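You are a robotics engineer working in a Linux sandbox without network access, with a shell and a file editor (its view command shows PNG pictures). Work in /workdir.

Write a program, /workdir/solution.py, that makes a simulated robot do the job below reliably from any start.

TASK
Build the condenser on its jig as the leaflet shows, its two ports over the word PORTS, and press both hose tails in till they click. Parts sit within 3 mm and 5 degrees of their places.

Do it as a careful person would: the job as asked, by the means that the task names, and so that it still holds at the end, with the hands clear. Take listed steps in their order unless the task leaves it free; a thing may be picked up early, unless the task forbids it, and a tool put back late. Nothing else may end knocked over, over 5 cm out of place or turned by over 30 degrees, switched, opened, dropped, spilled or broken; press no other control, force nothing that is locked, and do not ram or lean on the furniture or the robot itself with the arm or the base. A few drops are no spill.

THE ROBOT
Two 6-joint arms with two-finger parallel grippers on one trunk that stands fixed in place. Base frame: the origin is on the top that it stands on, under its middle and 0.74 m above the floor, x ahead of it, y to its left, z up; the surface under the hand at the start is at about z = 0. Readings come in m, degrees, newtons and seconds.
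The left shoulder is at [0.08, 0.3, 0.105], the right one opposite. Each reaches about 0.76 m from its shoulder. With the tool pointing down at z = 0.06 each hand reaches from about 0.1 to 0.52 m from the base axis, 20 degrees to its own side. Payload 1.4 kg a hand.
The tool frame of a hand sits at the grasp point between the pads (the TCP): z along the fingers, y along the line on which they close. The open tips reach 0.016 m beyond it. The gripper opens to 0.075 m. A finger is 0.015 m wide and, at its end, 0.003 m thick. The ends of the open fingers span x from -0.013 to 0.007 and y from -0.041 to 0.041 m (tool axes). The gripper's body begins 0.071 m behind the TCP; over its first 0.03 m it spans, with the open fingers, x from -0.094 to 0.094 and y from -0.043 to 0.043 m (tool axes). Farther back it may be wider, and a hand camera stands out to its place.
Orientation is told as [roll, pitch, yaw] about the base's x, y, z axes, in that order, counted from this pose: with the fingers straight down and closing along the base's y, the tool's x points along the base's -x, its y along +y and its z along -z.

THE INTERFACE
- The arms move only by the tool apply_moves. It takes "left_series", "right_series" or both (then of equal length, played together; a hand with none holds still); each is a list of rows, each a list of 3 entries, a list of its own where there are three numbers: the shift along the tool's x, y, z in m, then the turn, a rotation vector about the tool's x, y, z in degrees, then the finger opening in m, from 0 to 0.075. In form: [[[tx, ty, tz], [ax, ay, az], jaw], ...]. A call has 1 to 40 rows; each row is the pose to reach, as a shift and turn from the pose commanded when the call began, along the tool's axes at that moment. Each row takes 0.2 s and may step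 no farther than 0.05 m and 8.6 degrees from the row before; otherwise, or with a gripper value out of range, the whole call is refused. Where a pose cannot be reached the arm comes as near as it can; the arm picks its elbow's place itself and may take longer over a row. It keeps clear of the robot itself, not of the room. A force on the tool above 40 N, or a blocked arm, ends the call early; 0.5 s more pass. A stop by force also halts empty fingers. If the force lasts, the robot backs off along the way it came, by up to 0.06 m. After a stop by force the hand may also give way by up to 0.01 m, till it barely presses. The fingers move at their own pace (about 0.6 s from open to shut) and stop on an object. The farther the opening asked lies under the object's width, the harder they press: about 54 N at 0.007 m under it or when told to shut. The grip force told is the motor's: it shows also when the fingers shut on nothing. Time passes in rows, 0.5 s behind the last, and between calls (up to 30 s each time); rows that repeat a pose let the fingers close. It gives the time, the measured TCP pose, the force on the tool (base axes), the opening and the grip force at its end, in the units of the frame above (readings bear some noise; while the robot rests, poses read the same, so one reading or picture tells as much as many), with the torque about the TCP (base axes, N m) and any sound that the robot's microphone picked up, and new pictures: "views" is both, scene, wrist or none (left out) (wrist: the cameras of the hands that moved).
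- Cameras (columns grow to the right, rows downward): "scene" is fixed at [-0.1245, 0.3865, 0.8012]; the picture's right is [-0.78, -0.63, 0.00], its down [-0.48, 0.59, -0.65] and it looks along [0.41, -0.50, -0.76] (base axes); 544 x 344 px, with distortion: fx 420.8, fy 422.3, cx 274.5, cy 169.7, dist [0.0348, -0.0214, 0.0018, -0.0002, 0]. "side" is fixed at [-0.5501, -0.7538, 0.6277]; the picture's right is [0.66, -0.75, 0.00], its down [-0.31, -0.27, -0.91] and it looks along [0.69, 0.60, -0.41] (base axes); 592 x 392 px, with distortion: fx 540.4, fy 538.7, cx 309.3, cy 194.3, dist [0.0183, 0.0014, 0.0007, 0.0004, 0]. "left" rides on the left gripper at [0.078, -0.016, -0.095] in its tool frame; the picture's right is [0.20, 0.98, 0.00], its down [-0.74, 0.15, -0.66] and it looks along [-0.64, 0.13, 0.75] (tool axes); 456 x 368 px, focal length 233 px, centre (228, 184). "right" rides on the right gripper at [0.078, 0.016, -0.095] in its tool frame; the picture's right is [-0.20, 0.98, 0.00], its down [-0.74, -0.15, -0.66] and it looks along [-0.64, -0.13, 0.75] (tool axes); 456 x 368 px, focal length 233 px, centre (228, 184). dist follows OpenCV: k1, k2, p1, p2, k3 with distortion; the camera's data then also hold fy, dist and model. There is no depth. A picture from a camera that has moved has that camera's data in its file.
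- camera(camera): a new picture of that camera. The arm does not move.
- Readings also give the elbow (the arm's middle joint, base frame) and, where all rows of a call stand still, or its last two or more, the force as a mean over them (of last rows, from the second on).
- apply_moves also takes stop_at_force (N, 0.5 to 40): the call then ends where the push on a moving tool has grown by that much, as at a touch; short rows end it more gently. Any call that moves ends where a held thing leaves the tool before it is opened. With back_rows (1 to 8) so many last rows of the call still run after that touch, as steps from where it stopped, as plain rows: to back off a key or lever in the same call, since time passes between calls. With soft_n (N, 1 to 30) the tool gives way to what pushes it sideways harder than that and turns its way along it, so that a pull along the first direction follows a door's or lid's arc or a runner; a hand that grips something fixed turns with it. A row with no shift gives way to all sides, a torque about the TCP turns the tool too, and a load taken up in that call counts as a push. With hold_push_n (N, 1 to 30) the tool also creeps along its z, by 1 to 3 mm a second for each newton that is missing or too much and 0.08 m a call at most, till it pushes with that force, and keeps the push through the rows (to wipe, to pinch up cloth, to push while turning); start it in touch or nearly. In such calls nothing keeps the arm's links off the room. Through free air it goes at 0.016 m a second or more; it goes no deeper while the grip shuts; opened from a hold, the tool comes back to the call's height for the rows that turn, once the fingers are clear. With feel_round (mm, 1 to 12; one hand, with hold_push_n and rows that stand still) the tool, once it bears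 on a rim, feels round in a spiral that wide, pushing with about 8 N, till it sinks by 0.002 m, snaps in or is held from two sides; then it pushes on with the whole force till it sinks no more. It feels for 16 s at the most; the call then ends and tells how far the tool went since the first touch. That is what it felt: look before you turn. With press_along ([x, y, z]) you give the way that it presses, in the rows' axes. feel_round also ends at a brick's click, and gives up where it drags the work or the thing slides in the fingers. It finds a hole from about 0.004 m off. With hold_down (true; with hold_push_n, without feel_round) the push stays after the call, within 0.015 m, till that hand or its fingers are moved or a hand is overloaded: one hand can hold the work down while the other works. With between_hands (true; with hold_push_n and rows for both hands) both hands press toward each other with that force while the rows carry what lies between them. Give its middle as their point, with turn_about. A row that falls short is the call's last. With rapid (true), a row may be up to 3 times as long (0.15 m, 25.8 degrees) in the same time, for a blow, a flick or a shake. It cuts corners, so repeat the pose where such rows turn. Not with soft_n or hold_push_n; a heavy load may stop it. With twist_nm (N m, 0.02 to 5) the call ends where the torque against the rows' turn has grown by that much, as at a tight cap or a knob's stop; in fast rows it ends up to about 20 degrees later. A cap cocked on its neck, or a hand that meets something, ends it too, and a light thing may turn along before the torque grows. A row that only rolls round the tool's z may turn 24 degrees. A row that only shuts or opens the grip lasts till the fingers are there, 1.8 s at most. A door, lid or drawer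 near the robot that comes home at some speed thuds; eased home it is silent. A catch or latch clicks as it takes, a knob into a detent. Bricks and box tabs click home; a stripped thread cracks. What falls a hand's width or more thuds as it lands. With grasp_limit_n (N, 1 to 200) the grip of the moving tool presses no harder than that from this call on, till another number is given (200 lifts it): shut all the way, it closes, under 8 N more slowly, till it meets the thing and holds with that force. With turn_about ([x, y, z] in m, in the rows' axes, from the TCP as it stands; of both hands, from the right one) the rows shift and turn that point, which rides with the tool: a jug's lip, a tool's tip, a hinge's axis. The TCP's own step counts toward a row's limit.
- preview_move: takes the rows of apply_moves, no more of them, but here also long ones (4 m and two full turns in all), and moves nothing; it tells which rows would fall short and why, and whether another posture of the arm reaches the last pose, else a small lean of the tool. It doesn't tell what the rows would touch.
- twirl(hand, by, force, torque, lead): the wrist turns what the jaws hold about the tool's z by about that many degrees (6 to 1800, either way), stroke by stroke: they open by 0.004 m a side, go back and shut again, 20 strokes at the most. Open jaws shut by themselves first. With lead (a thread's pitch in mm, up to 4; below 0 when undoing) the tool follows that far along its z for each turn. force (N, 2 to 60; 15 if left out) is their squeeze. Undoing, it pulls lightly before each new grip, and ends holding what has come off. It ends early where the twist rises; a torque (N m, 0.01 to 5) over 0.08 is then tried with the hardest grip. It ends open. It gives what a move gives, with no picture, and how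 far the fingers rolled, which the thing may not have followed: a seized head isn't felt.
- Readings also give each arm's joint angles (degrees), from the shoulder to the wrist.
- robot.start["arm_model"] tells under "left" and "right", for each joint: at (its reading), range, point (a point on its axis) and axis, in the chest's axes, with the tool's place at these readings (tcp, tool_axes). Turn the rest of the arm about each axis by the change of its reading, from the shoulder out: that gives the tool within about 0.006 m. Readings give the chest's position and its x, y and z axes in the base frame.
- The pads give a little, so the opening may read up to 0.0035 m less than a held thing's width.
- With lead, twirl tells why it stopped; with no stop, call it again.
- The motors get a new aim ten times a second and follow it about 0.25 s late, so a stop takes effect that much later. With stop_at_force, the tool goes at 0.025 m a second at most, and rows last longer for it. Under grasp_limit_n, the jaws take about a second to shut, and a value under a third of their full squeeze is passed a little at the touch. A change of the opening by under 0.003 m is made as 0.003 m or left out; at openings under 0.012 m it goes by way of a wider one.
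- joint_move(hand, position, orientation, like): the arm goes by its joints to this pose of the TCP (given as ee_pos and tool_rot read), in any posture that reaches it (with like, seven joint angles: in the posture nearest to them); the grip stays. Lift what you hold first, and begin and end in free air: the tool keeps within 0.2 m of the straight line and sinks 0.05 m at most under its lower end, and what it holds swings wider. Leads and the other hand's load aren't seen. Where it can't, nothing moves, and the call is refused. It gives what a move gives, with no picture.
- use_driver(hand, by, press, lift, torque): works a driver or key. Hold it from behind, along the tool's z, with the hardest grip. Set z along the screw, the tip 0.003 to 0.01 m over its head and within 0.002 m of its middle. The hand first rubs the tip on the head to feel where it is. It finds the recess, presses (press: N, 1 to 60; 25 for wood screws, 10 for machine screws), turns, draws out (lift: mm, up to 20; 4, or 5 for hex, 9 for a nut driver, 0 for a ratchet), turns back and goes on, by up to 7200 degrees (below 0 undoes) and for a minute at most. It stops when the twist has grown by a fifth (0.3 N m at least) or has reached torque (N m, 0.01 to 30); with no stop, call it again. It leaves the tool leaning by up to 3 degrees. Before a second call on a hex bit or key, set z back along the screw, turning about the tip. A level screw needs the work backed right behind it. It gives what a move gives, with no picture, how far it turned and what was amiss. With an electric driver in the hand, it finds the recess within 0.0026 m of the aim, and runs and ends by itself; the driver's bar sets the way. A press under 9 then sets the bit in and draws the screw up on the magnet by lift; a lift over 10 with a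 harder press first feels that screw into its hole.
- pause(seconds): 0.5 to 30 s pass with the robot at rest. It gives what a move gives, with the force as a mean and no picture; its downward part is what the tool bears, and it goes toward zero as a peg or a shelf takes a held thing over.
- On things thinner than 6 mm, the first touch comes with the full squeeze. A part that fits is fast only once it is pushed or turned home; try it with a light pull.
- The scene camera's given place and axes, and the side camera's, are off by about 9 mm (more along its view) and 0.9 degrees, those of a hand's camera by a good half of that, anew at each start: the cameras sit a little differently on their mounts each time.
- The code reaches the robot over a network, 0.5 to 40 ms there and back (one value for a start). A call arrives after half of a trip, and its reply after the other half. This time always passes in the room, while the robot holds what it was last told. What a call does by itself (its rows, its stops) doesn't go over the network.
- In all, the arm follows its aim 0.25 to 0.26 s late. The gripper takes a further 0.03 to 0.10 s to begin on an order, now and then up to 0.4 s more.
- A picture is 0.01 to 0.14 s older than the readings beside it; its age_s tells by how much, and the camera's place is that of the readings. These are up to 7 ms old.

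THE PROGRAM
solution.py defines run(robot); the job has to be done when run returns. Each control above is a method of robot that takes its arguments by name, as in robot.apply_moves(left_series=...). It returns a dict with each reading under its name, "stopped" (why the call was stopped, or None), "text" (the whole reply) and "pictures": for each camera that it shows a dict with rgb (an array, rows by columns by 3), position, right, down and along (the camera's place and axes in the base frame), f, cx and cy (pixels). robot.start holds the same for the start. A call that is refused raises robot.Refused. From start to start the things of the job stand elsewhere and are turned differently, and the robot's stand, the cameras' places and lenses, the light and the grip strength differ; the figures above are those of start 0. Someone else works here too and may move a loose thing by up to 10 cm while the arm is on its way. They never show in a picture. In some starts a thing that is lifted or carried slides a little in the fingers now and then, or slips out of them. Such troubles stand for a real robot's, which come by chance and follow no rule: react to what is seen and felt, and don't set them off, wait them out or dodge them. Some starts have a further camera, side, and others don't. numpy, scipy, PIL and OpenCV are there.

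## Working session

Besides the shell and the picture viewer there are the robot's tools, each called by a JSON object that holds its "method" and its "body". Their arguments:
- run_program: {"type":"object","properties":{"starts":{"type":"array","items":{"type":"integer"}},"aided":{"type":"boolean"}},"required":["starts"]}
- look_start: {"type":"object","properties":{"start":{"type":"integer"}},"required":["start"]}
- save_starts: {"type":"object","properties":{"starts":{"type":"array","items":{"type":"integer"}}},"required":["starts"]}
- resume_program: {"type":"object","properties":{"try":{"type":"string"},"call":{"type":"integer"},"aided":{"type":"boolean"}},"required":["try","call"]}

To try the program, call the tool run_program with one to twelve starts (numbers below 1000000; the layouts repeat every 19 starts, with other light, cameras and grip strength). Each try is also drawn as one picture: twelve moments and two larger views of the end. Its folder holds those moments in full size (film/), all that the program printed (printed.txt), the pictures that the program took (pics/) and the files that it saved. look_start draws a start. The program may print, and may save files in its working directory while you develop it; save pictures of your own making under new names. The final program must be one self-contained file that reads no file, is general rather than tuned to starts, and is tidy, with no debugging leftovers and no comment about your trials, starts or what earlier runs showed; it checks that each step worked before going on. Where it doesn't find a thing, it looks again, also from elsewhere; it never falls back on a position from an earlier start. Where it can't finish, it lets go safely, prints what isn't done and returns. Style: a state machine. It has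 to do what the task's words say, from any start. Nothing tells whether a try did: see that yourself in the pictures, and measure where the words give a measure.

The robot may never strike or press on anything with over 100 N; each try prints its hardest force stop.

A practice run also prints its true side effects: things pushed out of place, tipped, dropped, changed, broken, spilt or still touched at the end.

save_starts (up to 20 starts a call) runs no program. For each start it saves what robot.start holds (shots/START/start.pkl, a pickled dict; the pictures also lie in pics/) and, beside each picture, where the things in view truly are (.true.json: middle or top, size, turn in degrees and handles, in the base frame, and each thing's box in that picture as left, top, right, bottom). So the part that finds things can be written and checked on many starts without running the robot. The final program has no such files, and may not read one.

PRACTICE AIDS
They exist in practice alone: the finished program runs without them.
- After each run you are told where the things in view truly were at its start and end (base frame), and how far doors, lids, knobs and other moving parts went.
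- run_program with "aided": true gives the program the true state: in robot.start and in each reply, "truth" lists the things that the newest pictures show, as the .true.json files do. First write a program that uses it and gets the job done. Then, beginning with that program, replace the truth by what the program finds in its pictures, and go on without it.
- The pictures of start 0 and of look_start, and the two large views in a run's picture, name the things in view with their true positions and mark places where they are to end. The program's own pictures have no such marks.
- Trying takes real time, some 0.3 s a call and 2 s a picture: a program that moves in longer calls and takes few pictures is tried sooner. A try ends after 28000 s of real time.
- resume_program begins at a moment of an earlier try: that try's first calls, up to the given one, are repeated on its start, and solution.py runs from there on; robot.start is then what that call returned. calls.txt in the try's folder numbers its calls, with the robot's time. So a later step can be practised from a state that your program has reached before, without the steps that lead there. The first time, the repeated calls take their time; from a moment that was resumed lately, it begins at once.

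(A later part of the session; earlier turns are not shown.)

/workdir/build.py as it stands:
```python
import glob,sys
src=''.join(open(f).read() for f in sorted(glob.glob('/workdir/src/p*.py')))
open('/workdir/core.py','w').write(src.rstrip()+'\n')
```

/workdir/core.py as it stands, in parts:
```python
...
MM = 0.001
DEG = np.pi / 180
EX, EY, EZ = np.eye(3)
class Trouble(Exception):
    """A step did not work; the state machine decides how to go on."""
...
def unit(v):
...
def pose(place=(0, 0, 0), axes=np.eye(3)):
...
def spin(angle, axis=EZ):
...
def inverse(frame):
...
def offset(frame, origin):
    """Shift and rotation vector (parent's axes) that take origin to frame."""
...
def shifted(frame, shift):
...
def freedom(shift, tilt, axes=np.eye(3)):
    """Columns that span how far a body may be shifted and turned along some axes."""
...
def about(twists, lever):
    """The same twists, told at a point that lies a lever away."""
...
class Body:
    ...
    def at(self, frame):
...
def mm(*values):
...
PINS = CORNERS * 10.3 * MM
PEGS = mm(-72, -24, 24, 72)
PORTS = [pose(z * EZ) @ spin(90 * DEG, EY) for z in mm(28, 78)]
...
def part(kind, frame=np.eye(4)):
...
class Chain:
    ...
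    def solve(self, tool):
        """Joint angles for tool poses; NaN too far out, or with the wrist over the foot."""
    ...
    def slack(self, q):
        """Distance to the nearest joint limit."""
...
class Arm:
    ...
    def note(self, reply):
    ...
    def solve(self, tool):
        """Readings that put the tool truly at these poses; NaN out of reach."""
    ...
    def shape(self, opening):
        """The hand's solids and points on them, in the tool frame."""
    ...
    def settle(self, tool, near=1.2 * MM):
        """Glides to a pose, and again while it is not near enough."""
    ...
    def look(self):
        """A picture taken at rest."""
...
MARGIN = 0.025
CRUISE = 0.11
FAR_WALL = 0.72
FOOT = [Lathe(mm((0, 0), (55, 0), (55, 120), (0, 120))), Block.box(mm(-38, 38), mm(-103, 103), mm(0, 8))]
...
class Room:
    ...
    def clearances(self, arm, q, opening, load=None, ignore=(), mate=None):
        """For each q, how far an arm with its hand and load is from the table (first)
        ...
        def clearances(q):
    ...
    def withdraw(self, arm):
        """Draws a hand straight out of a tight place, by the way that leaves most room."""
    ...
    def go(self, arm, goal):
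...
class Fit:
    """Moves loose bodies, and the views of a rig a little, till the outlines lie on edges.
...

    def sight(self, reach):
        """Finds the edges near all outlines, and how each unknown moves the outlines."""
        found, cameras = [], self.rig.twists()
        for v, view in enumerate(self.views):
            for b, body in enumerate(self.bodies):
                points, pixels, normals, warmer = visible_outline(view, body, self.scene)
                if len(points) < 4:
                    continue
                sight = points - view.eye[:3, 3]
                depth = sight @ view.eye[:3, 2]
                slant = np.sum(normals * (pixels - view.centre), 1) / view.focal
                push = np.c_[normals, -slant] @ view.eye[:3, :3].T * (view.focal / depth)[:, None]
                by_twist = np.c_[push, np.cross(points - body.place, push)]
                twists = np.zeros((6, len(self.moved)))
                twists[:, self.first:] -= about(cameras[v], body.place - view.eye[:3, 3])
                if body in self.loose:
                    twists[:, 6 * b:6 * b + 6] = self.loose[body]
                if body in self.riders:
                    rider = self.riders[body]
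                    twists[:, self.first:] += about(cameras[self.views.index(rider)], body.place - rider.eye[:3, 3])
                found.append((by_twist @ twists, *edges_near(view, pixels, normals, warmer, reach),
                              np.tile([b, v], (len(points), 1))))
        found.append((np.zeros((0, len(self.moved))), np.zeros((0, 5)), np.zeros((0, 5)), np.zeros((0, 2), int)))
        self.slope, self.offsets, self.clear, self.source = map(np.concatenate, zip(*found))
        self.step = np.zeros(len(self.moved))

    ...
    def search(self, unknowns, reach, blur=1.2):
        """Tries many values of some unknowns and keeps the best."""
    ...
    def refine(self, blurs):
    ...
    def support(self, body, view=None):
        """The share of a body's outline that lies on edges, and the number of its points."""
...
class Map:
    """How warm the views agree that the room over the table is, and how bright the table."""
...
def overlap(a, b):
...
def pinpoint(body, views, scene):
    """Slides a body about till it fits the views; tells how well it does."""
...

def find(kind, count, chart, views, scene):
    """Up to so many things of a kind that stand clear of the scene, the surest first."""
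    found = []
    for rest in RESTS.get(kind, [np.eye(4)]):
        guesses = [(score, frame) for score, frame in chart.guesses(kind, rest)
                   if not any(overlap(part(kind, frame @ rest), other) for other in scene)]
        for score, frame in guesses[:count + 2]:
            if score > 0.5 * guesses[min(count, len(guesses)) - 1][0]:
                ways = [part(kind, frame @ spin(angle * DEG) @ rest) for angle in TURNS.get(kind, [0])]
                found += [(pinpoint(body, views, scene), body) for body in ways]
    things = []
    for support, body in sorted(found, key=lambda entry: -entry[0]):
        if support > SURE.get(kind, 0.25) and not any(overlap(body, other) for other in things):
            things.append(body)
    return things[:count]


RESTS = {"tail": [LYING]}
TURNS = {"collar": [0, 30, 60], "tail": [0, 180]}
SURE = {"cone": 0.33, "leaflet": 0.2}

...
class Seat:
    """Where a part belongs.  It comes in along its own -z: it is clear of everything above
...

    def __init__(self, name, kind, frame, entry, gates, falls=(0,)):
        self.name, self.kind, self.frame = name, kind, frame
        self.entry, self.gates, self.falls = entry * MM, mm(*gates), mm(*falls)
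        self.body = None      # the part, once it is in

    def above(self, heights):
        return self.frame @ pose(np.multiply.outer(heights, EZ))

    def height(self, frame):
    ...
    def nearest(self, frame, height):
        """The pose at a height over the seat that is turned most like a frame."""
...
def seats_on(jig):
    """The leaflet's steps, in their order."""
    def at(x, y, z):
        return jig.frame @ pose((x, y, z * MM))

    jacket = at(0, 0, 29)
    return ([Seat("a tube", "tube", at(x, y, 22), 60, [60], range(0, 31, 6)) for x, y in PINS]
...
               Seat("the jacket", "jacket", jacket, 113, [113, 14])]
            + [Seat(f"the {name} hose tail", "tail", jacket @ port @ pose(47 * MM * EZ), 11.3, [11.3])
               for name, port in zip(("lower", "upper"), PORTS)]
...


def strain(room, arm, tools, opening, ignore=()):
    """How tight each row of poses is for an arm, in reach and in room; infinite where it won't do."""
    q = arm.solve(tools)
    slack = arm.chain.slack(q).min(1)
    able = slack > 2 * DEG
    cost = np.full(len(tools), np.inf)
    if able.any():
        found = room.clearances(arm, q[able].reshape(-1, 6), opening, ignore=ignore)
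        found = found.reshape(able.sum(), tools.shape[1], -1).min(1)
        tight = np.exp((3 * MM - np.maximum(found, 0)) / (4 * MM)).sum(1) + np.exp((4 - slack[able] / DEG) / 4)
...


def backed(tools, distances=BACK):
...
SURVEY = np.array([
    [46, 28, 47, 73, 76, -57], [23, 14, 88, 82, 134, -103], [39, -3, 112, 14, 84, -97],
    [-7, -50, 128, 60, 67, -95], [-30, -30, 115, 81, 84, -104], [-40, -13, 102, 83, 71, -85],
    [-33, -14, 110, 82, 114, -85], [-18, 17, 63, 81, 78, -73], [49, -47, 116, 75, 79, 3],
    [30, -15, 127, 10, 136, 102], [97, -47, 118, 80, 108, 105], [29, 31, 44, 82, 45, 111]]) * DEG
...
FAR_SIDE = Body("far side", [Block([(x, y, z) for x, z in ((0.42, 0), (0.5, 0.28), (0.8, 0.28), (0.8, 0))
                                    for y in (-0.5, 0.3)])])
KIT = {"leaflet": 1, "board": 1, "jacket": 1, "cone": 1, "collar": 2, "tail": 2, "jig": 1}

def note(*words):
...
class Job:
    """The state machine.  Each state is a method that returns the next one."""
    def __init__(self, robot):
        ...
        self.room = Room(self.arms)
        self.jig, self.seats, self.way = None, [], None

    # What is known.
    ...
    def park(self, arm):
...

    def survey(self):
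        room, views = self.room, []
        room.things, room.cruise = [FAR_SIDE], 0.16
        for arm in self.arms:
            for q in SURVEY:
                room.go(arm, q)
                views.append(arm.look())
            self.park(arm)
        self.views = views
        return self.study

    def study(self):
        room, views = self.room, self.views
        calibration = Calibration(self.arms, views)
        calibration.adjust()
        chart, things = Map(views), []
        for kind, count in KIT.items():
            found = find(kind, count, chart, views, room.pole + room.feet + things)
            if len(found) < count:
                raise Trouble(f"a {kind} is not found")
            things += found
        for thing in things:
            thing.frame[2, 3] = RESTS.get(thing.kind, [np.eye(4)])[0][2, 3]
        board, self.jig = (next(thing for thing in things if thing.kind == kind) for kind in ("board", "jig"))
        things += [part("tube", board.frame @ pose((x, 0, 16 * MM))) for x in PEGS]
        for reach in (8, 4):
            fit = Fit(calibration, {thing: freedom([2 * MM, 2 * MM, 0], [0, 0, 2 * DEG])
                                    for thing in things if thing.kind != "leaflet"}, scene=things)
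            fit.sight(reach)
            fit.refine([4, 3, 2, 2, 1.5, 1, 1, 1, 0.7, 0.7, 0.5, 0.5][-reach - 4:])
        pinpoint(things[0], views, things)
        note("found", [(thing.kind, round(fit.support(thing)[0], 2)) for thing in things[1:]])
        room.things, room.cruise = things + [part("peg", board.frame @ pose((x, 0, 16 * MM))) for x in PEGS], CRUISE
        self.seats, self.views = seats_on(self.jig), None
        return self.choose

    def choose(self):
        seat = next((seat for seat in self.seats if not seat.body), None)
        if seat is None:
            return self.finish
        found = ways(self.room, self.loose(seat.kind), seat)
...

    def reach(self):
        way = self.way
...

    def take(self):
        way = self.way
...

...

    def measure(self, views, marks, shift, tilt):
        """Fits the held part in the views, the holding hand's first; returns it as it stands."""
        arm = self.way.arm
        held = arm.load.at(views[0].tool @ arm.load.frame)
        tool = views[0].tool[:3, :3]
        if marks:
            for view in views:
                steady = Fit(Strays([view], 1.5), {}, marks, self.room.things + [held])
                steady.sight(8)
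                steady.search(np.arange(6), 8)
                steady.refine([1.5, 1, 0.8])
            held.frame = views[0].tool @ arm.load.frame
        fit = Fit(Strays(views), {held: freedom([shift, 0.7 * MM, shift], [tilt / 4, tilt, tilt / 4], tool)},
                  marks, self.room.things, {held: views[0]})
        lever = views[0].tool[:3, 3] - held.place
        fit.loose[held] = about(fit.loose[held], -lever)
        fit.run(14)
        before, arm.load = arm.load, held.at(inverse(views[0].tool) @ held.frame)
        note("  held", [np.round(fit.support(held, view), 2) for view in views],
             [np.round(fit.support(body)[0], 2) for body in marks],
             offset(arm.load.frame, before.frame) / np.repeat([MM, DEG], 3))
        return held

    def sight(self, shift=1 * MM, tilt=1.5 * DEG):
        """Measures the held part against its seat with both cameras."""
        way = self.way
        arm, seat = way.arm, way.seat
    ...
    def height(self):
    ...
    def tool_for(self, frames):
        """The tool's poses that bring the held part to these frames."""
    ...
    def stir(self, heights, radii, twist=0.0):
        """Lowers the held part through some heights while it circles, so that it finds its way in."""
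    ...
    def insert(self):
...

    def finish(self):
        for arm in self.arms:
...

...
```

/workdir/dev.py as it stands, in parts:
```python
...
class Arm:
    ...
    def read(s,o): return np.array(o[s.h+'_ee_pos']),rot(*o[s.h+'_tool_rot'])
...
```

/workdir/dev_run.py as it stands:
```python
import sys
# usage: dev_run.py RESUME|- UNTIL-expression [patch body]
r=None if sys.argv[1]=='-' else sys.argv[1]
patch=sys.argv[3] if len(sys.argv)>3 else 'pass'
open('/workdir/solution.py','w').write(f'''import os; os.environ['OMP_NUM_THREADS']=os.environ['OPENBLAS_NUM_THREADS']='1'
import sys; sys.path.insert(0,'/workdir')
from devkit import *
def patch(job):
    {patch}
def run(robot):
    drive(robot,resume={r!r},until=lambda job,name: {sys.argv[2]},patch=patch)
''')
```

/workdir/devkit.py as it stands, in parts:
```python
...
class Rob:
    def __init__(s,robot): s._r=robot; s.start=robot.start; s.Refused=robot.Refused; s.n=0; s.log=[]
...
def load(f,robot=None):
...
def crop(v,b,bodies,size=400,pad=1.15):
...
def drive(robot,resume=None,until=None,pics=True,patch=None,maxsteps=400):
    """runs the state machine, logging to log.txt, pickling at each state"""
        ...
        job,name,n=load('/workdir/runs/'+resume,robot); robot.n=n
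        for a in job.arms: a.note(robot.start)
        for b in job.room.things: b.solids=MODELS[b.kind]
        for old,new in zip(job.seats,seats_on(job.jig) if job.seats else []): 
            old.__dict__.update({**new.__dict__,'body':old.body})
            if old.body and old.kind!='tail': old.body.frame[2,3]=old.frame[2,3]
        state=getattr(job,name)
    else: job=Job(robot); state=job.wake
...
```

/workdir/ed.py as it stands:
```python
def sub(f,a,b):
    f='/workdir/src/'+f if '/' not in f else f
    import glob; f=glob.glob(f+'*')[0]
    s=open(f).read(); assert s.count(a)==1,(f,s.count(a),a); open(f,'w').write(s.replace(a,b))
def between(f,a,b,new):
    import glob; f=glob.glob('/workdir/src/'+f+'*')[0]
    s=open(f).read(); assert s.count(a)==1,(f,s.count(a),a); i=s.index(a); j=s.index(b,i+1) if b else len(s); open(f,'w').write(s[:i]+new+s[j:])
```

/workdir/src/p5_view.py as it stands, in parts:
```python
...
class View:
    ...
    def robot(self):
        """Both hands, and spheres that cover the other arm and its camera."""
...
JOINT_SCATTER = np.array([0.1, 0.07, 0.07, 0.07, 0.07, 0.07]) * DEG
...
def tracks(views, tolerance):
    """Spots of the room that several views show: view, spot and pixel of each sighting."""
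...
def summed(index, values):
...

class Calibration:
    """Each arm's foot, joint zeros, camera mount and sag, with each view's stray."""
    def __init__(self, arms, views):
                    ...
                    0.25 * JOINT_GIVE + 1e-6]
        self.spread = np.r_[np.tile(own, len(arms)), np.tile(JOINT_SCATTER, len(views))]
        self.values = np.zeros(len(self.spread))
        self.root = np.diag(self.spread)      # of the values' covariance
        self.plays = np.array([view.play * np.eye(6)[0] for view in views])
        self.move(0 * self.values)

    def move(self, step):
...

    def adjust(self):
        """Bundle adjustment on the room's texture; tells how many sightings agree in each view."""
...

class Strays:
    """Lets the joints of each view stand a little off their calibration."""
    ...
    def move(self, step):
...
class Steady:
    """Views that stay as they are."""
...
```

View /workdir/runs/020_start0/film.png

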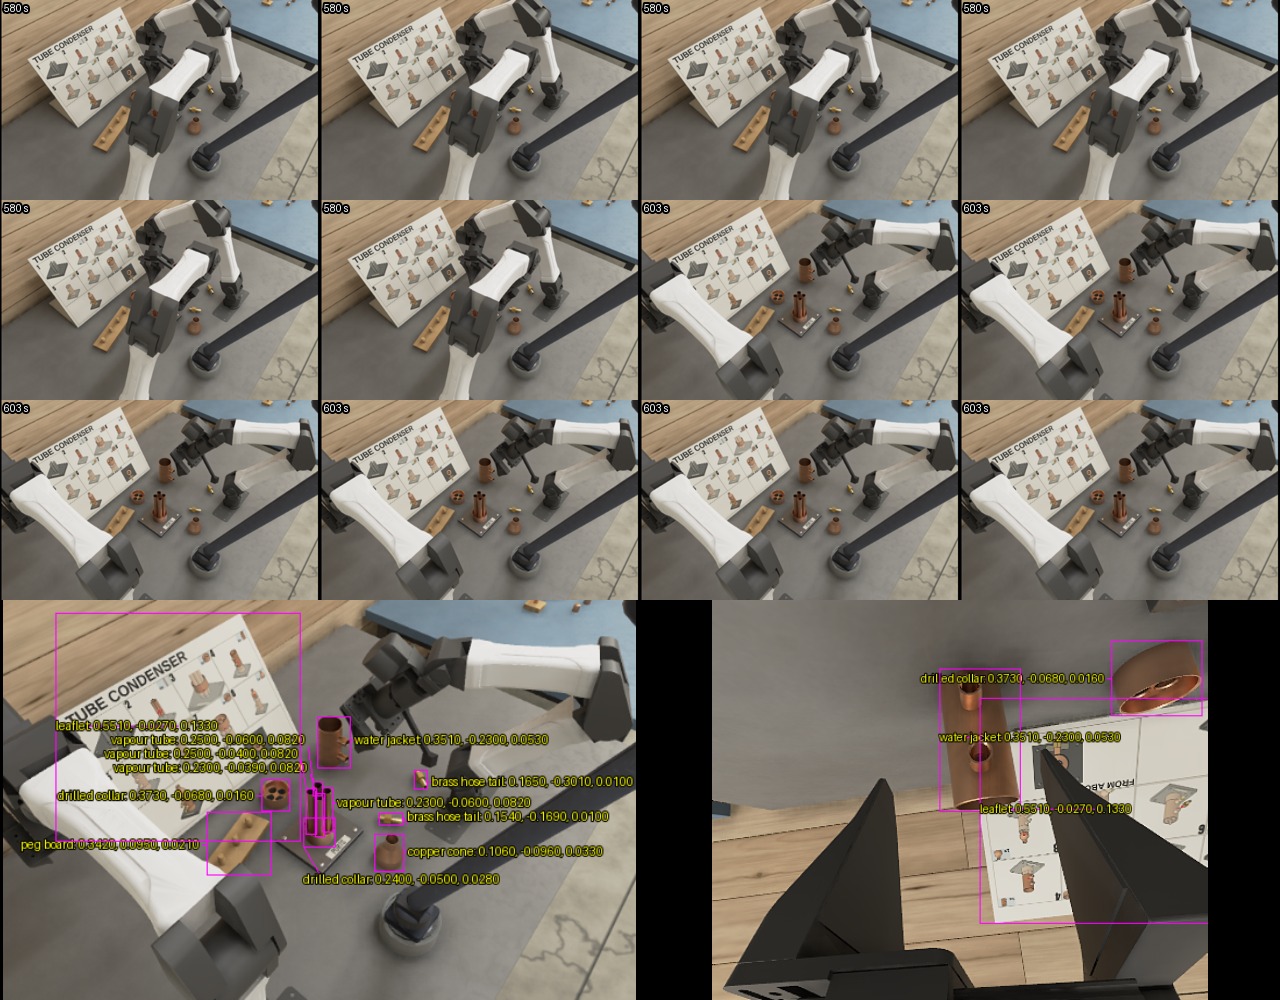

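```bash
cd /workdir; python3 - <<'E'
from ed import *
import re
s=open('src/p5_view.py').read()
i=s.index('    def adjust(self):'); j=s.index('class Strays:')
body=s[i:j]
new='''def adjust(rig):
    """Bundle adjustment of a rig's views on the room's texture.

    Returns how firmly that holds the rig's unknowns."""
    focal, centre, count = rig.views[0].focal, rig.views[0].centre, len(rig.views)
    moved = np.zeros(rig.twists().shape[2])
    for step, tolerance in enumerate([30, 20, 12, 8, 5, 3, 2, 1.5, 1, 1, 2, 1.5, 1] + [0.7] * 6):
        if step in (0, 10):
            seen_in, spot, pixels = tracks(rig.views, 3 if step else 60)
            if len(spot) < 100:
                raise Trouble("the pictures have too little in common")
        eyes = np.array([view.eye for view in rig.views])[seen_in]
        if step <= 10:
            rays = unit(np.einsum("nij,nj->ni", eyes[:, :3, :3], np.c_[(pixels - centre) / focal, 0 * spot + 1]))
            across = np.eye(3) - rays[:, :, None] * rays[:, None]
            spots = np.linalg.solve(summed(spot, across) + 1e-9 * np.eye(3),
                                    summed(spot, across @ eyes[:, :3, 3:]))[..., 0]
        sight = spots[spot] - eyes[:, :3, 3]
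        local = np.einsum("nji,nj->ni", eyes[:, :3, :3], sight)
        depth = np.maximum(local[:, 2:], 0.05)
        miss = centre + focal * local[:, :2] / depth - pixels
        weight = (local[:, 2] > 0.05) / (tolerance ** 2 + np.sum(miss ** 2, 1))
        by_local = focal / depth[..., None] * np.concatenate(
            [np.broadcast_to(np.eye(2), (len(spot), 2, 2)), -(local[:, :2] / depth)[..., None]], 2)
        by_spot = by_local @ np.swapaxes(eyes[:, :3, :3], 1, 2)
        slopes = np.concatenate([-by_spot, np.cross(by_spot, sight[:, None]), by_spot, miss[..., None]], 2)
        normal = np.swapaxes(slopes, 1, 2) @ slopes * weight[:, None, None]

        # The spots are eliminated, which leaves equations for the cameras alone.
        cameras, ties = np.zeros((count, 6, 10)), np.zeros((len(spots), count, 6, 3))
        np.add.at(cameras, seen_in, normal[:, :6])
        np.add.at(ties, (spot, seen_in), normal[:, :6, 6:9])
        ties, own = ties.reshape(len(spots), -1, 3), summed(spot, normal[:, 6:9])
        loose = np.linalg.inv(own[:, :, 6:9] + 10 * np.eye(3))
        stiffness = block_diag(*cameras[:, :, :6]) - np.tensordot(ties @ loose, ties, ([0, 2], [0, 2]))
        pull = cameras[:, :, 9].ravel() - np.einsum("pij,pj->i", ties @ loose, own[:, :, 9])
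        twists = rig.twists().reshape(6 * count, -1)
        stiffness = twists.T @ stiffness @ twists + np.eye(len(moved))
        change = -np.linalg.solve(stiffness, twists.T @ pull + moved)
        spots -= (loose @ (own[:, :, 9] + (twists @ change) @ ties)[..., None])[..., 0]
        rig.move(change)
        moved += change
    return stiffness


'''
s=s[:i].rstrip()+'\n\n\n'+s[j:]
s=s.replace('class Calibration:',new+'class Calibration:')
s=s.replace('''        self.spread = np.r_[np.tile(own, len(arms)), np.tile(JOINT_SCATTER, len(views))]
        self.values = np.zeros(len(self.spread))
        self.root = np.diag(self.spread)      # of the values' covariance
        self.plays = np.array([view.play * np.eye(6)[0] for view in views])
        self.move(0 * self.values)
''','''        spread = np.r_[np.tile(own, len(arms)), np.tile(JOINT_SCATTER, len(views))]
        self.values, self.root = np.zeros(len(spread)), np.diag(spread)      # root of their covariance
        self.plays = np.array([view.play * np.eye(6)[0] for view in views])
        self.move(0 * self.values)
        self.root = self.root @ np.linalg.cholesky(np.linalg.inv(adjust(self)))
''')
open('src/p5_view.py','w').write(s)
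between('p9','    def survey(self)','    def choose(self)','''    def survey(self):
        """Takes pictures of the table from all round; when it is done again, from other places."""
        room, self.views = self.room, []
        room.cruise = HIGH_CRUISE
        for arm in self.arms:
            arm.jaw = 0.0
            self.park(arm)
        for arm in self.arms:
            for q in SURVEY + room.chance.normal(size=SURVEY.shape) * JITTER * min(self.surveys, 2):
                found = room.clearances(arm, q[None], 0.0, mate=arm.other.q)[0]
                if not self.surveys or arm.chain.slack(q) > 2 * DEG and found.min() > MARGIN and found[0] > 0.14:
                    room.go(arm, q)
                    self.views.append(arm.look())
            self.park(arm)
        self.surveys += 1
        return self.study

    def study(self):
        """Finds what is not yet built in; the first time, it also calibrates the arms."""
        room, views = self.room, self.views
        if self.seats:
            rig, things = Strays(views, 0.5), [self.jig] + self.seated
            adjust(rig)
        else:
            rig, things = Calibration(self.arms, views), []
        chart, fixed = Map(views), list(things)
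        for kind, count in KIT.items():
            count -= sum(thing.kind == kind for thing in things)
            if count > 0:
                things += find(kind, count, chart, views, room.pole + room.feet + things)
            if kind == "board" and things and things[-1].kind == kind:
                things += on_pegs(things[-1], views, things)
        note("found", [thing.kind for thing in things])
        kinds = [thing.kind for thing in things]
        if "jig" not in kinds or "leaflet" not in kinds:
            raise Trouble("the jig or the leaflet is not found")
        loose = [thing for thing in things if thing not in fixed and thing.kind not in ("leaflet", "peg")]
        for reach in (8, 4):
            fit = Fit(rig, {thing: freedom([2 * MM, 2 * MM, 0], [0, 0, 2 * DEG]) for thing in loose}, fixed, things)
            fit.sight(reach)
            fit.refine([4, 3, 2, 2, 1.5, 1, 1, 1, 0.7, 0.7, 0.5, 0.5][-reach - 4:])
        pinpoint(things[kinds.index("leaflet")], views, things)
        note("found", [(thing.kind, round(fit.support(thing)[0], 2)) for thing in loose])
        room.things, room.cruise, self.views = things, CRUISE, None
        self.jig = things[kinds.index("jig")]
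        self.seats = self.seats or seats_on(self.jig)
        return self.choose

''')
sub('p9','''KIT = {"leaflet": 1, "board": 1, "jacket": 1, "cone": 1, "collar": 2, "tail": 2, "jig": 1}''',
'''JITTER = np.array([3, 1, 1, 1, 3, 4]) * DEG
KIT = {"leaflet": 1, "board": 1, "jacket": 1, "cone": 1, "collar": 2, "tail": 2, "jig": 1, "tube": 4}''')
sub('p9','''        self.jig, self.seats, self.way = None, [], None
''','''        self.room.things = [FAR_SIDE]
        self.jig, self.seats, self.way, self.views, self.surveys, self.troubles = None, [], None, None, 0, 0

    def step(self, state):
        try:
            return state()
        except Trouble as trouble:
            note("** trouble:", trouble)
            self.troubles += 1
            return self.recover if self.troubles < 6 else None
''')
sub('p9','''    def finish(self):''','''    def recover(self):
        for arm in self.arms:
            if arm.load and arm.width > 4 * MM:
                return None
            arm.load = None
            self.room.withdraw(arm)
        return self.survey

    def finish(self):''')
sub('p4','''CRUISE = 0.11
''','''CRUISE, HIGH_CRUISE = 0.11, 0.16      # the second while it is not known where things stand
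''')
between('p7','def find(kind','    things = []','''def find(kind, count, chart, views, scene):
    """Up to so many things of a kind that stand clear of the scene, the surest first."""
    found = []
    for rest in RESTS.get(kind, [np.eye(4)]):
        guesses = [(score, frame) for score, frame in chart.guesses(kind, rest)
                   if not any(overlap(part(kind, frame @ rest), other) for other in scene)]
        for score, frame in guesses[:count + 2]:
            if score > 0.5 * guesses[min(count, len(guesses)) - 1][0]:
                for angle in TURNS.get(kind, [0]):
                    body = part(kind, frame @ spin(angle * DEG) @ rest)
                    found.append((pinpoint(body, views, scene), body))
                    body.frame[2, 3] = rest[2, 3]
''')
sub('p7','''

RESTS = {''','''

def on_pegs(board, views, scene):
    """A board's pegs, and the tubes that stand on them."""
    frames = [board.frame @ pose((x, 0, 16 * MM)) for x in PEGS]
    tubes = [part("tube", frame) for frame in frames]
    supports = [pinpoint(tube.at(tube.frame), views, scene + [t for t in tubes if t is not tube]) for tube in tubes]
    note("pegs", supports)
    return [part("peg", frame) for frame in frames] + [tube for tube, share in zip(tubes, supports) if share > 0.25]


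RESTS = {''')
between('p9','    def reach(self)','    def take(self)','''    def spot(self, shift, reach):
        """Measures the part that is to be taken anew."""
        arm, body = self.way.arm, self.way.body
        before = body.frame
        fit = Fit(Steady([arm.look()]), {body: freedom([shift, shift, 2 * MM], [0.3 * DEG, 0.3 * DEG, shift / 0.06])},
                  scene=self.room.things).run(reach)
        note("  seen", np.round(fit.support(body), 2), offset(body.frame, before) / np.repeat([MM, DEG], 3))
        share, count = fit.support(body)
        if share < 0.27 and count > 20:
            raise Trouble(f"the {body.kind} is not where it was")
        return body.frame @ self.way.tool

    def reach(self):
        way, room = self.way, self.room
        arm, opening = way.arm, way.grasp.opening
        self.park(arm.other)
        if room.clearances(arm, arm.q[None], opening).min() < MARGIN:
            self.park(arm)
        arm.jaw = opening
        before = backed(way.body.frame @ way.tool)[-1]
        above = shifted(before, 45 * MM * EZ)
        if np.isfinite(strain(room, arm, above[None, None], opening)[0]):
            room.go(arm, arm.solve(above))
            before = backed(self.spot(4 * MM, 12))[-1]
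        room.go(arm, arm.solve(before))
        tool = self.spot(3 * MM, 14)
        arm.settle(backed(tool, mm(40))[0], 2 * MM)
        arm.settle(tool, 1.5 * MM)
        tool = self.spot(1.5 * MM, 8)
        if np.linalg.norm(offset(tool, arm.tool)[:3]) > 1.5 * MM:
            arm.settle(tool, 1.5 * MM)
        return self.take

''')
sub('/workdir/devkit.py','''        for a in job.arms: a.note(robot.start)
''','''        for a in job.arms: a.note(robot.start)
        job.__dict__={**Job(robot).__dict__,'surveys':1,**job.__dict__}
''')
E
python3 build.py; python3 -c "import devkit; print('ok')"; python3 dev_run.py 020_start0/st/0320_end.pkl "len(job.seated)==6 and name=='insert'" "return job.recover"
```

```text
ok
```

{"method": "resume_program", "body": {"try": "020_start0", "call": 320}}

```text
start 0: the program crashed; ended at 603 s after 0 calls; force stops 0; side effects: none; picture: runs/021_start0/film.png
truly, at the start (base frame, m): vapour tube middle [0.326, 0.166, 0.076], turned -77.0 degrees; vapour tube middle [0.337, 0.119, 0.076], turned -77.0 degrees; vapour tube middle [0.348, 0.072, 0.076], turned -77.0 degrees; vapour tube middle [0.359, 0.026, 0.076], turned -77.0 degrees; drilled collar middle [0.373, -0.068, 0.016], turned 119.0 degrees; drilled collar middle [0.098, 0.101, 0.016], turned -172.0 degrees; water jacket middle [0.286, -0.241, 0.053], turned -86.0 degrees; copper cone middle [0.106, -0.096, 0.033], turned 105.0 degrees; brass hose tail middle [0.154, -0.169, 0.01], turned 27.0 degrees; brass hose tail middle [0.165, -0.301, 0.01], turned -33.0 degrees; peg board middle [0.342, 0.096, 0.021], turned -77.0 degrees; leaflet middle [0.551, -0.027, 0.133], turned -90.0 degrees
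truly, at the end (base frame, m): vapour tube middle [0.23, -0.039, 0.082], turned -11.0 degrees; vapour tube middle [0.25, -0.04, 0.082], turned -85.0 degrees; vapour tube middle [0.25, -0.06, 0.082], turned -147.0 degrees; vapour tube middle [0.23, -0.06, 0.082], turned -79.0 degrees; drilled collar middle [0.373, -0.068, 0.016], turned 119.0 degrees; drilled collar middle [0.24, -0.05, 0.028], turned -1.0 degrees; water jacket middle [0.351, -0.23, 0.053], turned -89.0 degrees; copper cone middle [0.106, -0.096, 0.033], turned 105.0 degrees; brass hose tail middle [0.154, -0.169, 0.01], turned 27.0 degrees; brass hose tail middle [0.165, -0.301, 0.01], turned -33.0 degrees; peg board middle [0.342, 0.095, 0.021], turned -76.0 degrees; leaflet middle [0.551, -0.027, 0.133], turned -90.0 degrees
Traceback (most recent call last):
  File "solution.py", line 7, in run
    drive(robot,resume='020_start0/st/0320_end.pkl',until=lambda job,name: len(job.seated)==6 and name=='insert',patch=patch)
    ~~~~~^^^^^^^^^^^^^^^^^^^^^^^^^^^^^^^^^^^^^^^^^^^^^^^^^^^^^^^^^^^^^^^^^^^^^^^^^^^^^^^^^^^^^^^^^^^^^^^^^^^^^^^^^^^^^^^^^^^^
  File "/workdir/devkit.py", line 96, in drive
    job.__dict__={**Job(robot).__dict__,'surveys':1,**job.__dict__}
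                    ~~~^^^^^^^
  File "/workdir/core.py", line 1485, in __init__
    self.arms = [Arm(robot, side) for side in ("right", "left")]
                 ~~~^^^^^^^^^^^^^
  File "/workdir/core.py", line 447, in __init__
    self.told_mount = inverse(self.chain.tool(self.q)) @ told_pose(robot.start["pictures"][side])
                                                                   ~~~~~~~~~~~~~~~~~~~~~~~^^^^^^
KeyError: 'left'
```

```bash
cd /workdir; grep -v "route 1 " runs/021_start0/log.txt | cut -c1-150 | head -120
```

```text
(no output)
```

```bash
cd /workdir; python3 - <<'E'
from ed import *
sub('/workdir/devkit.py',"{**Job(robot).__dict__,'surveys':1,**job.__dict__}","{'troubles':0,'surveys':1,**job.__dict__}")
E
```

```text
(no output)
```

{"method": "resume_program", "body": {"try": "020_start0", "call": 320}}

```text
start 0: the program ran to its end; ended at 886 s after 141 calls; force stops 0; side effects: condenser tail0 is still touched; picture: runs/022_start0/film.png
truly, at the start (base frame, m): vapour tube middle [0.326, 0.166, 0.076], turned -77.0 degrees; vapour tube middle [0.337, 0.119, 0.076], turned -77.0 degrees; vapour tube middle [0.348, 0.072, 0.076], turned -77.0 degrees; vapour tube middle [0.359, 0.026, 0.076], turned -77.0 degrees; drilled collar middle [0.373, -0.068, 0.016], turned 119.0 degrees; drilled collar middle [0.098, 0.101, 0.016], turned -172.0 degrees; water jacket middle [0.286, -0.241, 0.053], turned -86.0 degrees; copper cone middle [0.106, -0.096, 0.033], turned 105.0 degrees; brass hose tail middle [0.154, -0.169, 0.01], turned 27.0 degrees; brass hose tail middle [0.165, -0.301, 0.01], turned -33.0 degrees; peg board middle [0.342, 0.096, 0.021], turned -77.0 degrees; leaflet middle [0.551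, -0.027, 0.133], turned -90.0 degrees
truly, at the end (base frame, m): vapour tube middle [0.23, -0.04, 0.082], turned -11.0 degrees; vapour tube middle [0.25, -0.04, 0.082], turned -85.0 degrees; vapour tube middle [0.25, -0.06, 0.082], turned -147.0 degrees; vapour tube middle [0.23, -0.06, 0.082], turned -79.0 degrees; drilled collar middle [0.373, -0.068, 0.016], turned 119.0 degrees; drilled collar middle [0.24, -0.05, 0.028], turned 0.0 degrees; water jacket middle [0.23, -0.05, 0.082], turned -90.0 degrees; copper cone middle [0.106, -0.096, 0.033], turned 105.0 degrees; brass hose tail middle [0.152, -0.048, 0.054], turned 90.0 degrees; brass hose tail middle [0.165, -0.301, 0.01], turned -33.0 degrees; peg board middle [0.342, 0.095, 0.021], turned -76.0 degrees; leaflet middle [0.551, -0.027, 0.133], turned -90.0 degrees
calls 461 seated 6 wall 308
```

```bash
cd /workdir; grep -v "route 1 " runs/022_start0/log.txt | cut -c1-150 | head -120
```

```text
> recover 320 0
  withdraw [-0.71 0 0.71] 32 25
  withdraw [-0.71 -0.71 0] 0 25
> survey 321 1
> study 379 126
pegs (0.07 0.07 0.08 0.09)
found (jig tube tube tube tube collar leaflet board peg peg peg peg jacket cone collar tail tail)
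found ((board 0.65) (jacket 0.47) (cone 0.53) (collar 0.37) (tail 0.42) (tail 0.43))
> choose 379 141
the jacket right (80 40) 0.9
> reach 379 142
  seen [0.53 233] [-0.01 0.69 0.82 0.11 -0.4 -0.47]
  seen [0.58 346] [0.16 -0.87 0.21 -0.06 -0.07 -0.01]
  seen [0.54 345] [-1.36 0.21 0.71 -0.01 0.05 -0.03]
> take 394 171
  width 53.4
> bring 396 176
  held ([0.5 340]) () [-0.03 -0.3 -0.2 -0.03 -0.14 0.08]
  place 0.5 fall 0
> insert 399 186
  held ([0.48 339] [0.7 125]) (0.34 0.35 0.44 0.34 0.49 0.43) [0.19 -0.01 -0.18 -0.12 0.1 -0.1]
  miss [0.68 8.27 130.26 1.28 -0.13 -0.05]
  held ([0.47 337] [0.68 136]) (0.35 0.21 0.39 0.4 0.49 0.41) [0.22 0.09 -0.07 -0.09 0.17 0.03]
  miss [0.07 0.29 121.6 -0.04 -0.11 -0.08]
  held ([0.47 337] [0.63 141]) (0.35 0 0.51 0.44 0.62 0.41) [-0.16 0 0.07 -0.04 -0.11 -0.06]
  miss [-0.27 0.34 115.4 0.17 0.18 0.16]
  stir 106 0.98 -> [0.5 -0.66 104.48 0.23 -0.22 0.08] [-0.2 1 -2.2]
  stir 92.48 1 -> [1.83 -0.15 90.51 0.56 -0.26 0.21] [0.6 1 -1.4]
  stir 78.51 1 -> [0.97 -2.06 78.16 0.06 -0.04 0.42] [-0.2 0.3 -1.8]
  stir 66.16 1 -> [0.7 -2.28 64.06 0.23 -0.12 0.55] [-0.1 1.6 -1.9]
  stir 52.06 1 -> [0.38 -1.83 50.47 0.39 -0.1 0.67] [0.1 0.6 -2.5]
  stir 38.47 1 -> [0.56 0.1 35.52 0.64 -0.25 0.52] [0.4 1 -2.8]
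  stir 23.52 1 -> [-1.02 -0.02 19.42 0.59 0.04 0.38] [0 -1.7 -2.7]
  held ([0.43 336] [0.62 165]) (0.37 0 0 0 0 0.51) [0.32 0.1 -0.17 0.02 0.19 0.1]
  miss [-0.29 -1.65 16.28 -0.04 -0.1 0.2]
  held ([0.45 336] [0.57 162]) (0.36 0 0 0 0 0.45) [0 0.1 0.08 -0.09 0.01 0]
  miss [-0.17 -0.17 17.08 0.03 0 0.06]
  stir 7 0.98 -> [0.16 0.44 6.79 0.12 -0.09 0.05] [-0.8 0.4 -2.3]
  stir -1 1 -> [0.95 -0.53 0.36 0.08 -0.3 0.1] [1.1 0.2 0]
> release 434 265
  withdraw [0 0 1] 72 25
> verify 436 270
  seated [0.54 319] [0.54 -0.16 0.19 0.06 -0.53 -2.17]
> choose 440 275
the lower hose tail right (7 -65) 4.1
> reach 440 276
  seen [0.57 128] [1.15 0.88 1.06 0.02 -0.01 -0.2]
  seen [0.54 147] [-0.39 0.09 0.77 0.04 0.01 -0.12]
  seen [0.56 189] [-0.63 -0.11 0.98 0.08 0.05 0.15]
> take 455 294
  width 20.5
> bring 457 297
  held ([0.47 163]) () [-0.76 -0.51 -0.27 -0.04 -0.23 -0.24]
  place 2.3 fall 0
  route 0.8 4
```

```bash
cd /workdir; python3 - <<'E'
from ed import *
between('p8','    def __init__(self, name, kind, frame, entry','    def above(','''    def __init__(self, name, kind, frame, entry, gates, falls=(0,), host=None):
        self.name, self.kind, self.plan, self.host = name, kind, frame, host
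        self.entry, self.gates, self.falls = entry * MM, mm(*gates), mm(*falls)
        self.body = None      # the part, once it is in

    @property
    def frame(self):
        """A seat on the part of another seat, its host, moves with that part."""
        if self.host and self.host.body:
            return self.host.body.frame @ inverse(self.host.plan) @ self.plan
        return self.plan

''')
between('p8','    jacket = at(0, 0, 29)','def strain','''    jacket = Seat("the jacket", "jacket", at(0, 0, 29), 113, [113, 14])
    return ([Seat("a tube", "tube", at(x, y, 22), 60, [60], range(0, 31, 6)) for x, y in PINS]
            + [Seat("the lower collar", "collar", at(0, 0, 12), 130, [116], range(0, 31, 6)), jacket]
            + [Seat(f"the {name} hose tail", "tail", jacket.plan @ port @ pose(47 * MM * EZ), 11.3, [11.3], host=jacket)
               for name, port in zip(("lower", "upper"), PORTS)]
            + [Seat("the upper collar", "collar", at(0, 0, 121), 21, [14, 7]),
               Seat("the cone", "cone", at(0, 0, 138), 14, [14])])


''')
between('p9','    def measure(self','    def sight(self','''    def measure(self, views, marks, shift, tilt):
        """Fits the held part in the views, the holding hand's first; returns it as it stands."""
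        arm, host = self.way.arm, self.way.seat.host
        held = arm.load.at(views[0].tool @ arm.load.frame)
        if marks:
            for view in views:
                steady = Fit(Strays([view], 1.5), {}, marks, self.room.things + [held])
                steady.sight(8)
                steady.search(np.arange(6), 8)
                steady.refine([1.5, 1, 0.8])
            held.frame = views[0].tool @ arm.load.frame
        tool = views[0].tool
        in_fingers = freedom([shift, 0.7 * MM, shift], [tilt / 4, tilt, tilt / 4], tool[:3, :3])
        loose = {held: about(in_fingers, held.place - tool[:3, 3])}
        if host and marks:
            loose[host.body] = freedom(0.3 * MM, [0.3 * DEG, 0.3 * DEG, 2 * DEG])
        fit = Fit(Strays(views), loose, [body for body in marks if body not in loose], self.room.things, {held: views[0]})
        fit.run(14)
        before, arm.load = arm.load, held.at(inverse(views[0].tool) @ held.frame)
        note("  held", [np.round(fit.support(held, view), 2) for view in views],
             [np.round(fit.support(body)[0], 2) for body in marks],
             offset(arm.load.frame, before.frame) / np.repeat([MM, DEG], 3),
             offset(host.body.frame, host.plan) / np.repeat([MM, DEG], 3) if host else "")
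        return held

''')
between('/workdir/devkit.py'[:0]+'p9','    def finish(self)','def run','''    def finish(self):
        for arm in self.arms:
            self.park(arm)


''')
s=open('devkit.py').read()
i=s.index('        for old,new in zip(job.seats'); j=s.index('        state=getattr(job,name)')
s=s[:i]+'''        if job.seats:
            new=seats_on(job.jig)
            for o,w in zip(job.seats,new):
                w.body=o.body
                if job.way and job.way.seat is o: job.way.seat=w
            job.seats=new
'''+s[j:]
open('devkit.py','w').write(s)
E
python3 build.py; python3 -c "import devkit; print('ok')"; python3 dev_run.py 022_start0/st/0461_end.pkl "name=='finish'" "w=job.way; s=w.seat; w.correction=np.eye(4); job.watch(s.entry+HOVER,0); job.sight(2*MM,3*DEG); job.line_up(s.entry+8*MM); job.line_up(s.entry+4*MM); return job.finish"
```

```text
ok
```

{"method": "resume_program", "body": {"try": "022_start0", "call": 461}}

```text
start 0: the program ran to its end; ended at 904 s after 9 calls; force stops 0; side effects: condenser tail0 is still touched; picture: runs/023_start0/film.png
truly, at the start (base frame, m): vapour tube middle [0.326, 0.166, 0.076], turned -77.0 degrees; vapour tube middle [0.337, 0.119, 0.076], turned -77.0 degrees; vapour tube middle [0.348, 0.072, 0.076], turned -77.0 degrees; vapour tube middle [0.359, 0.026, 0.076], turned -77.0 degrees; drilled collar middle [0.373, -0.068, 0.016], turned 119.0 degrees; drilled collar middle [0.098, 0.101, 0.016], turned -172.0 degrees; water jacket middle [0.286, -0.241, 0.053], turned -86.0 degrees; copper cone middle [0.106, -0.096, 0.033], turned 105.0 degrees; brass hose tail middle [0.154, -0.169, 0.01], turned 27.0 degrees; brass hose tail middle [0.165, -0.301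, 0.01], turned -33.0 degrees; peg board middle [0.342, 0.096, 0.021], turned -77.0 degrees; leaflet middle [0.551, -0.027, 0.133], turned -90.0 degrees
truly, at the end (base frame, m): vapour tube middle [0.23, -0.04, 0.082], turned -11.0 degrees; vapour tube middle [0.25, -0.04, 0.082], turned -85.0 degrees; vapour tube middle [0.25, -0.06, 0.082], turned -147.0 degrees; drilled collar middle [0.373, -0.068, 0.016], turned 119.0 degrees; drilled collar middle [0.24, -0.05, 0.028], turned 0.0 degrees; water jacket middle [0.23, -0.05, 0.082], turned -90.0 degrees; copper cone middle [0.106, -0.096, 0.033], turned 105.0 degrees; brass hose tail middle [0.168, -0.052, 0.056], turned 92.0 degrees; brass hose tail middle [0.165, -0.301, 0.01], turned -33.0 degrees; peg board middle [0.342, 0.095, 0.021], turned -76.0 degrees; leaflet middle [0.551, -0.027, 0.133], turned -90.0 degrees
calls 470 seated 6 wall 0
```

```bash
cd /workdir; grep -v "route 1 " runs/023_start0/log.txt | cut -c1-170 | head -120; cat > t25.py <<'E'
from devkit import *
# zoom of a fit: t25.py fitfile [body index] [size]
fit,a=load(sys.argv[1]); k=int(sys.argv[2]) if len(sys.argv)>2 else 0; pad=float(sys.argv[3]) if len(sys.argv)>3 else 2
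fit.run(*a); b=fit.bodies[k]
cv2.imwrite('v/a.png',np.vstack([np.hstack([crop(v,b,B,600,pad) for v in fit.views]) for B in ([],fit.bodies)]))
E
python3 t25.py $(ls runs/023_start0/fit/*.pkl | tail -1)
```

```text
  held ([0.45 163] [0.37 108]) (0.44 0 0 0.67 0.62 0.46 0.46) [-0.35 0.03 0.38 0.34 -0.37 -0.43] [0.41 -0.1 -0.07 0.2 -0.03 0.88]
  miss [3.36 -2.6 30.79 0.34 0.31 0]
  held ([0.44 162] [0.41 108]) (0.45 0 0 0.74 0.59 0.41 0.45) [-0.17 0.06 -0.24 0.06 -0.5 -0.02] [0.6 0.09 -0.05 0.21 -0.1 1.31]
  miss [-0.51 -1.18 18.83 1.08 0.32 0]
  held ([0.43 162] [0.38 105]) (0.45 0.26 0 0.76 0.57 0.41 0.47) [0.02 0.07 -0.07 0.02 -0.07 -0.06] [0.7 0.2 -0.02 0.28 -0.15 1.54]
  miss [0.34 0.46 15.31 0.28 0.02 0]
```

View /workdir/v/a.png

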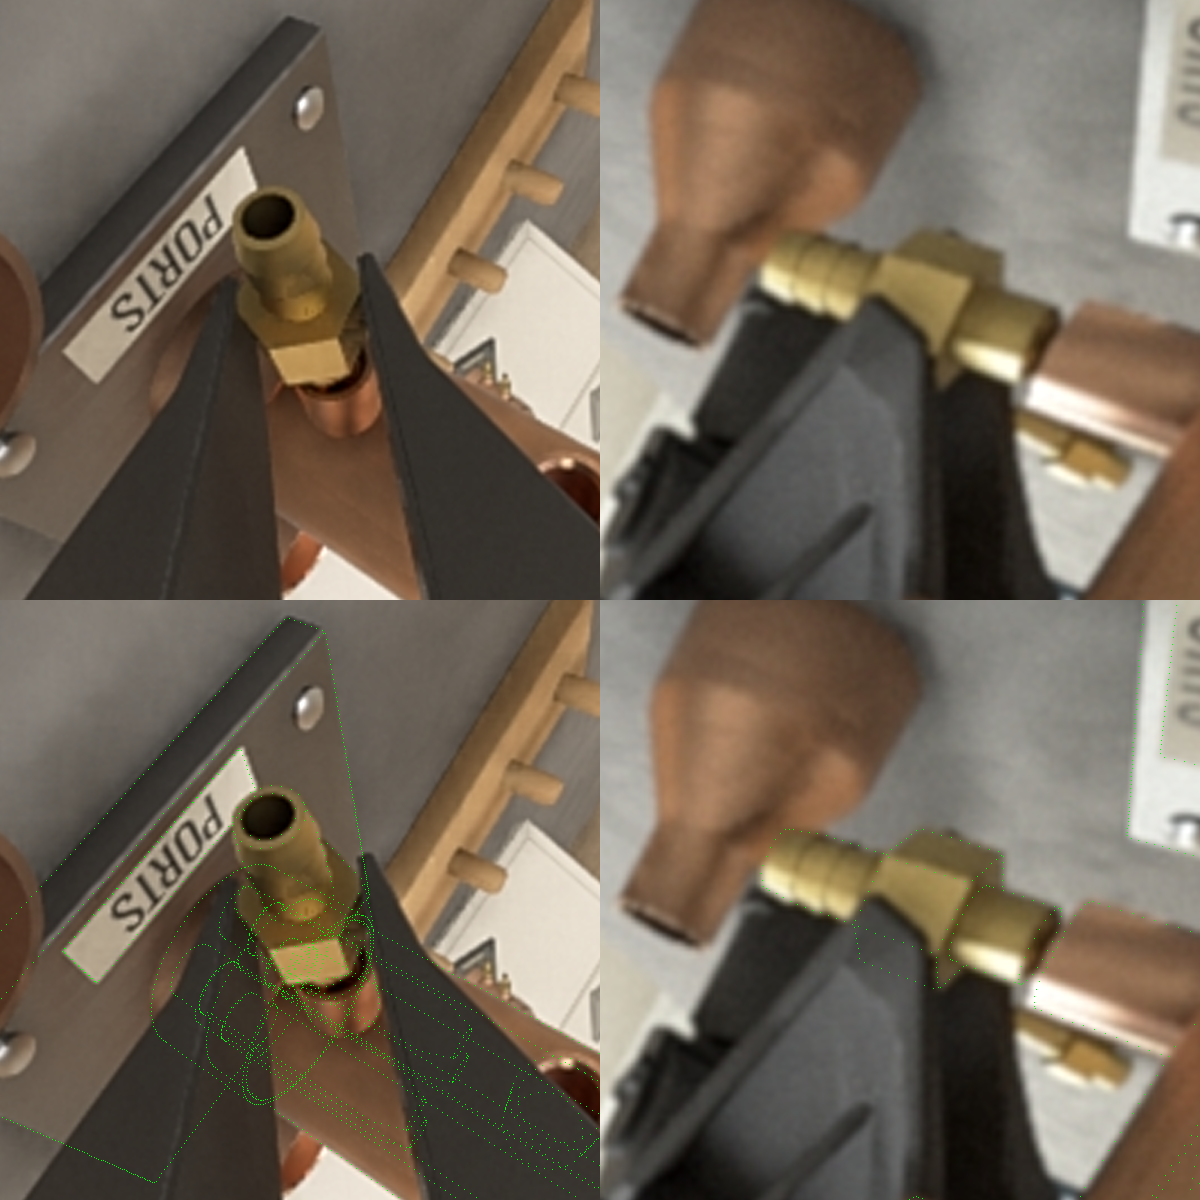

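```bash
cd /workdir; cat > solution.py <<'E'
import os; os.environ['OMP_NUM_THREADS']=os.environ['OPENBLAS_NUM_THREADS']='1'
import sys; sys.path.insert(0,'/workdir')
from devkit import *
def patch(job):
    w=job.way; s=w.seat; a=w.arm; N=core.note
    def extra(): return [l for l in a.reply['text'].split('\n') if not l.startswith(('left','right','chest','time_s'))]
    rows=np.arange(20); share=rows/19; gate=s.gates[0]
    job.stir(gate+np.interp(share,[0,.15,.7,1],mm(3,-1,-4,-7)),np.interp(share,[0,.15,.7,1],[0,.2*MM,1*MM,0])); N(extra())
    job.sight()
    f0=s.nearest(job.held(),0.0); h=job.height()
    for k in range(1,9):
        t=job.tool_for(f0@pose((h-4*MM*k)*EZ)); a.drive([a.solve(t)]*2)
        N(k,job.miss()/np.repeat([MM,DEG],3),a.force,a.width/MM,extra())
        if 'click' in a.reply['text']: break
    job.sight()
    return job.finish
def run(robot):
    drive(robot,resume='023_start0/st/0470_end.pkl',until=lambda job,name: name=='finish',patch=patch)
E
```

```text
(no output)
```

{"method": "resume_program", "body": {"try": "023_start0", "call": 470}}

```text
start 0: the program ran to its end; ended at 921 s after 13 calls; force stops 0; side effects: condenser tail0 is still touched; picture: runs/024_start0/film.png
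truly, at the start (base frame, m): vapour tube middle [0.326, 0.166, 0.076], turned -77.0 degrees; vapour tube middle [0.337, 0.119, 0.076], turned -77.0 degrees; vapour tube middle [0.348, 0.072, 0.076], turned -77.0 degrees; vapour tube middle [0.359, 0.026, 0.076], turned -77.0 degrees; drilled collar middle [0.373, -0.068, 0.016], turned 119.0 degrees; drilled collar middle [0.098, 0.101, 0.016], turned -172.0 degrees; water jacket middle [0.286, -0.241, 0.053], turned -86.0 degrees; copper cone middle [0.106, -0.096, 0.033], turned 105.0 degrees; brass hose tail middle [0.154, -0.169, 0.01], turned 27.0 degrees; brass hose tail middle [0.165, -0.301, 0.01], turned -33.0 degrees; peg board middle [0.342, 0.096, 0.021], turned -77.0 degrees; leaflet middle [0.551, -0.027, 0.133], turned -90.0 degrees
truly, at the end (base frame, m): vapour tube middle [0.23, -0.04, 0.082], turned -11.0 degrees; vapour tube middle [0.25, -0.04, 0.082], turned -86.0 degrees; vapour tube middle [0.23, -0.06, 0.082], turned -79.0 degrees; drilled collar middle [0.373, -0.068, 0.016], turned 119.0 degrees; drilled collar middle [0.241, -0.05, 0.028], turned 0.0 degrees; water jacket middle [0.231, -0.049, 0.082], turned -91.0 degrees; copper cone middle [0.106, -0.096, 0.033], turned 105.0 degrees; brass hose tail middle [0.181, -0.049, 0.057], turned 92.0 degrees; brass hose tail middle [0.165, -0.301, 0.01], turned -33.0 degrees; peg board middle [0.342, 0.095, 0.021], turned -76.0 degrees; leaflet middle [0.551, -0.027, 0.133], turned -90.0 degrees
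calls 483 seated 6 wall 0
```

```bash
cd /workdir; grep -v "route 1 " runs/024_start0/log.txt | cut -c1-220 | head -120; python3 t25.py $(ls runs/024_start0/fit/*.pkl | tail -1)
```

```text
  stir 4.3 0.98 -> [0.06 -0.01 5.56 -0.27 -0.15 0] [-0.7 -0.3 -0.2]
()
  held ([0.49 156] [0.42 89]) (0.45 0.42 0 0.78 0.49 0.42 0.47) [0.16 -0.04 0.02 0.06 0.3 0.04] [0.63 0.32 0.11 0.37 -0.14 1.79]
  miss [0.02 -0.53 5.06 -0.08 -0.4 0]
1 [-0.14 -0.86 2.42 0.06 -0.16 0] [-0.4 0.1 -1] 20.5 ()
2 [0.18 -0.41 1.66 -0.37 -0.51 0] [-2 -1.5 -0.8] 20.5 ()
3 [0.31 -0.73 0.83 -0.83 -1.24 0] [-4.4 -3.5 2.8] 20.5 ()
4 [0.91 -1.66 0.5 -1.75 -2.21 0] [-5.2 -4.2 2.7] 20.5 ()
5 [1.22 -2.17 0.23 -2.21 -2.74 0] [-6 -5.3 3.6] 20.5 ()
6 [1.21 -2.35 -0.16 -2.9 -3.35 0] [-6.6 -4.7 4.3] 20.5 ()
7 [1.51 -2.46 -0.43 -3.69 -4.06 0] [-7.6 -5.2 5.2] 20.5 ()
8 [1.88 -2.54 -0.44 -4.38 -4.57 0] [-6.9 -6.2 4.3] 20.5 ()
  held ([0.47 156] [0.43 79]) (0.45 0.71 0 0.77 0.52 0.36 0.45) [-0.07 0.02 -1.37 0.14 -6.04 0.14] [0.28 0.58 0.25 -0.03 -0.06 -1.13]
  miss [0.5 0.11 1.28 -2.83 -1.08 0]
```

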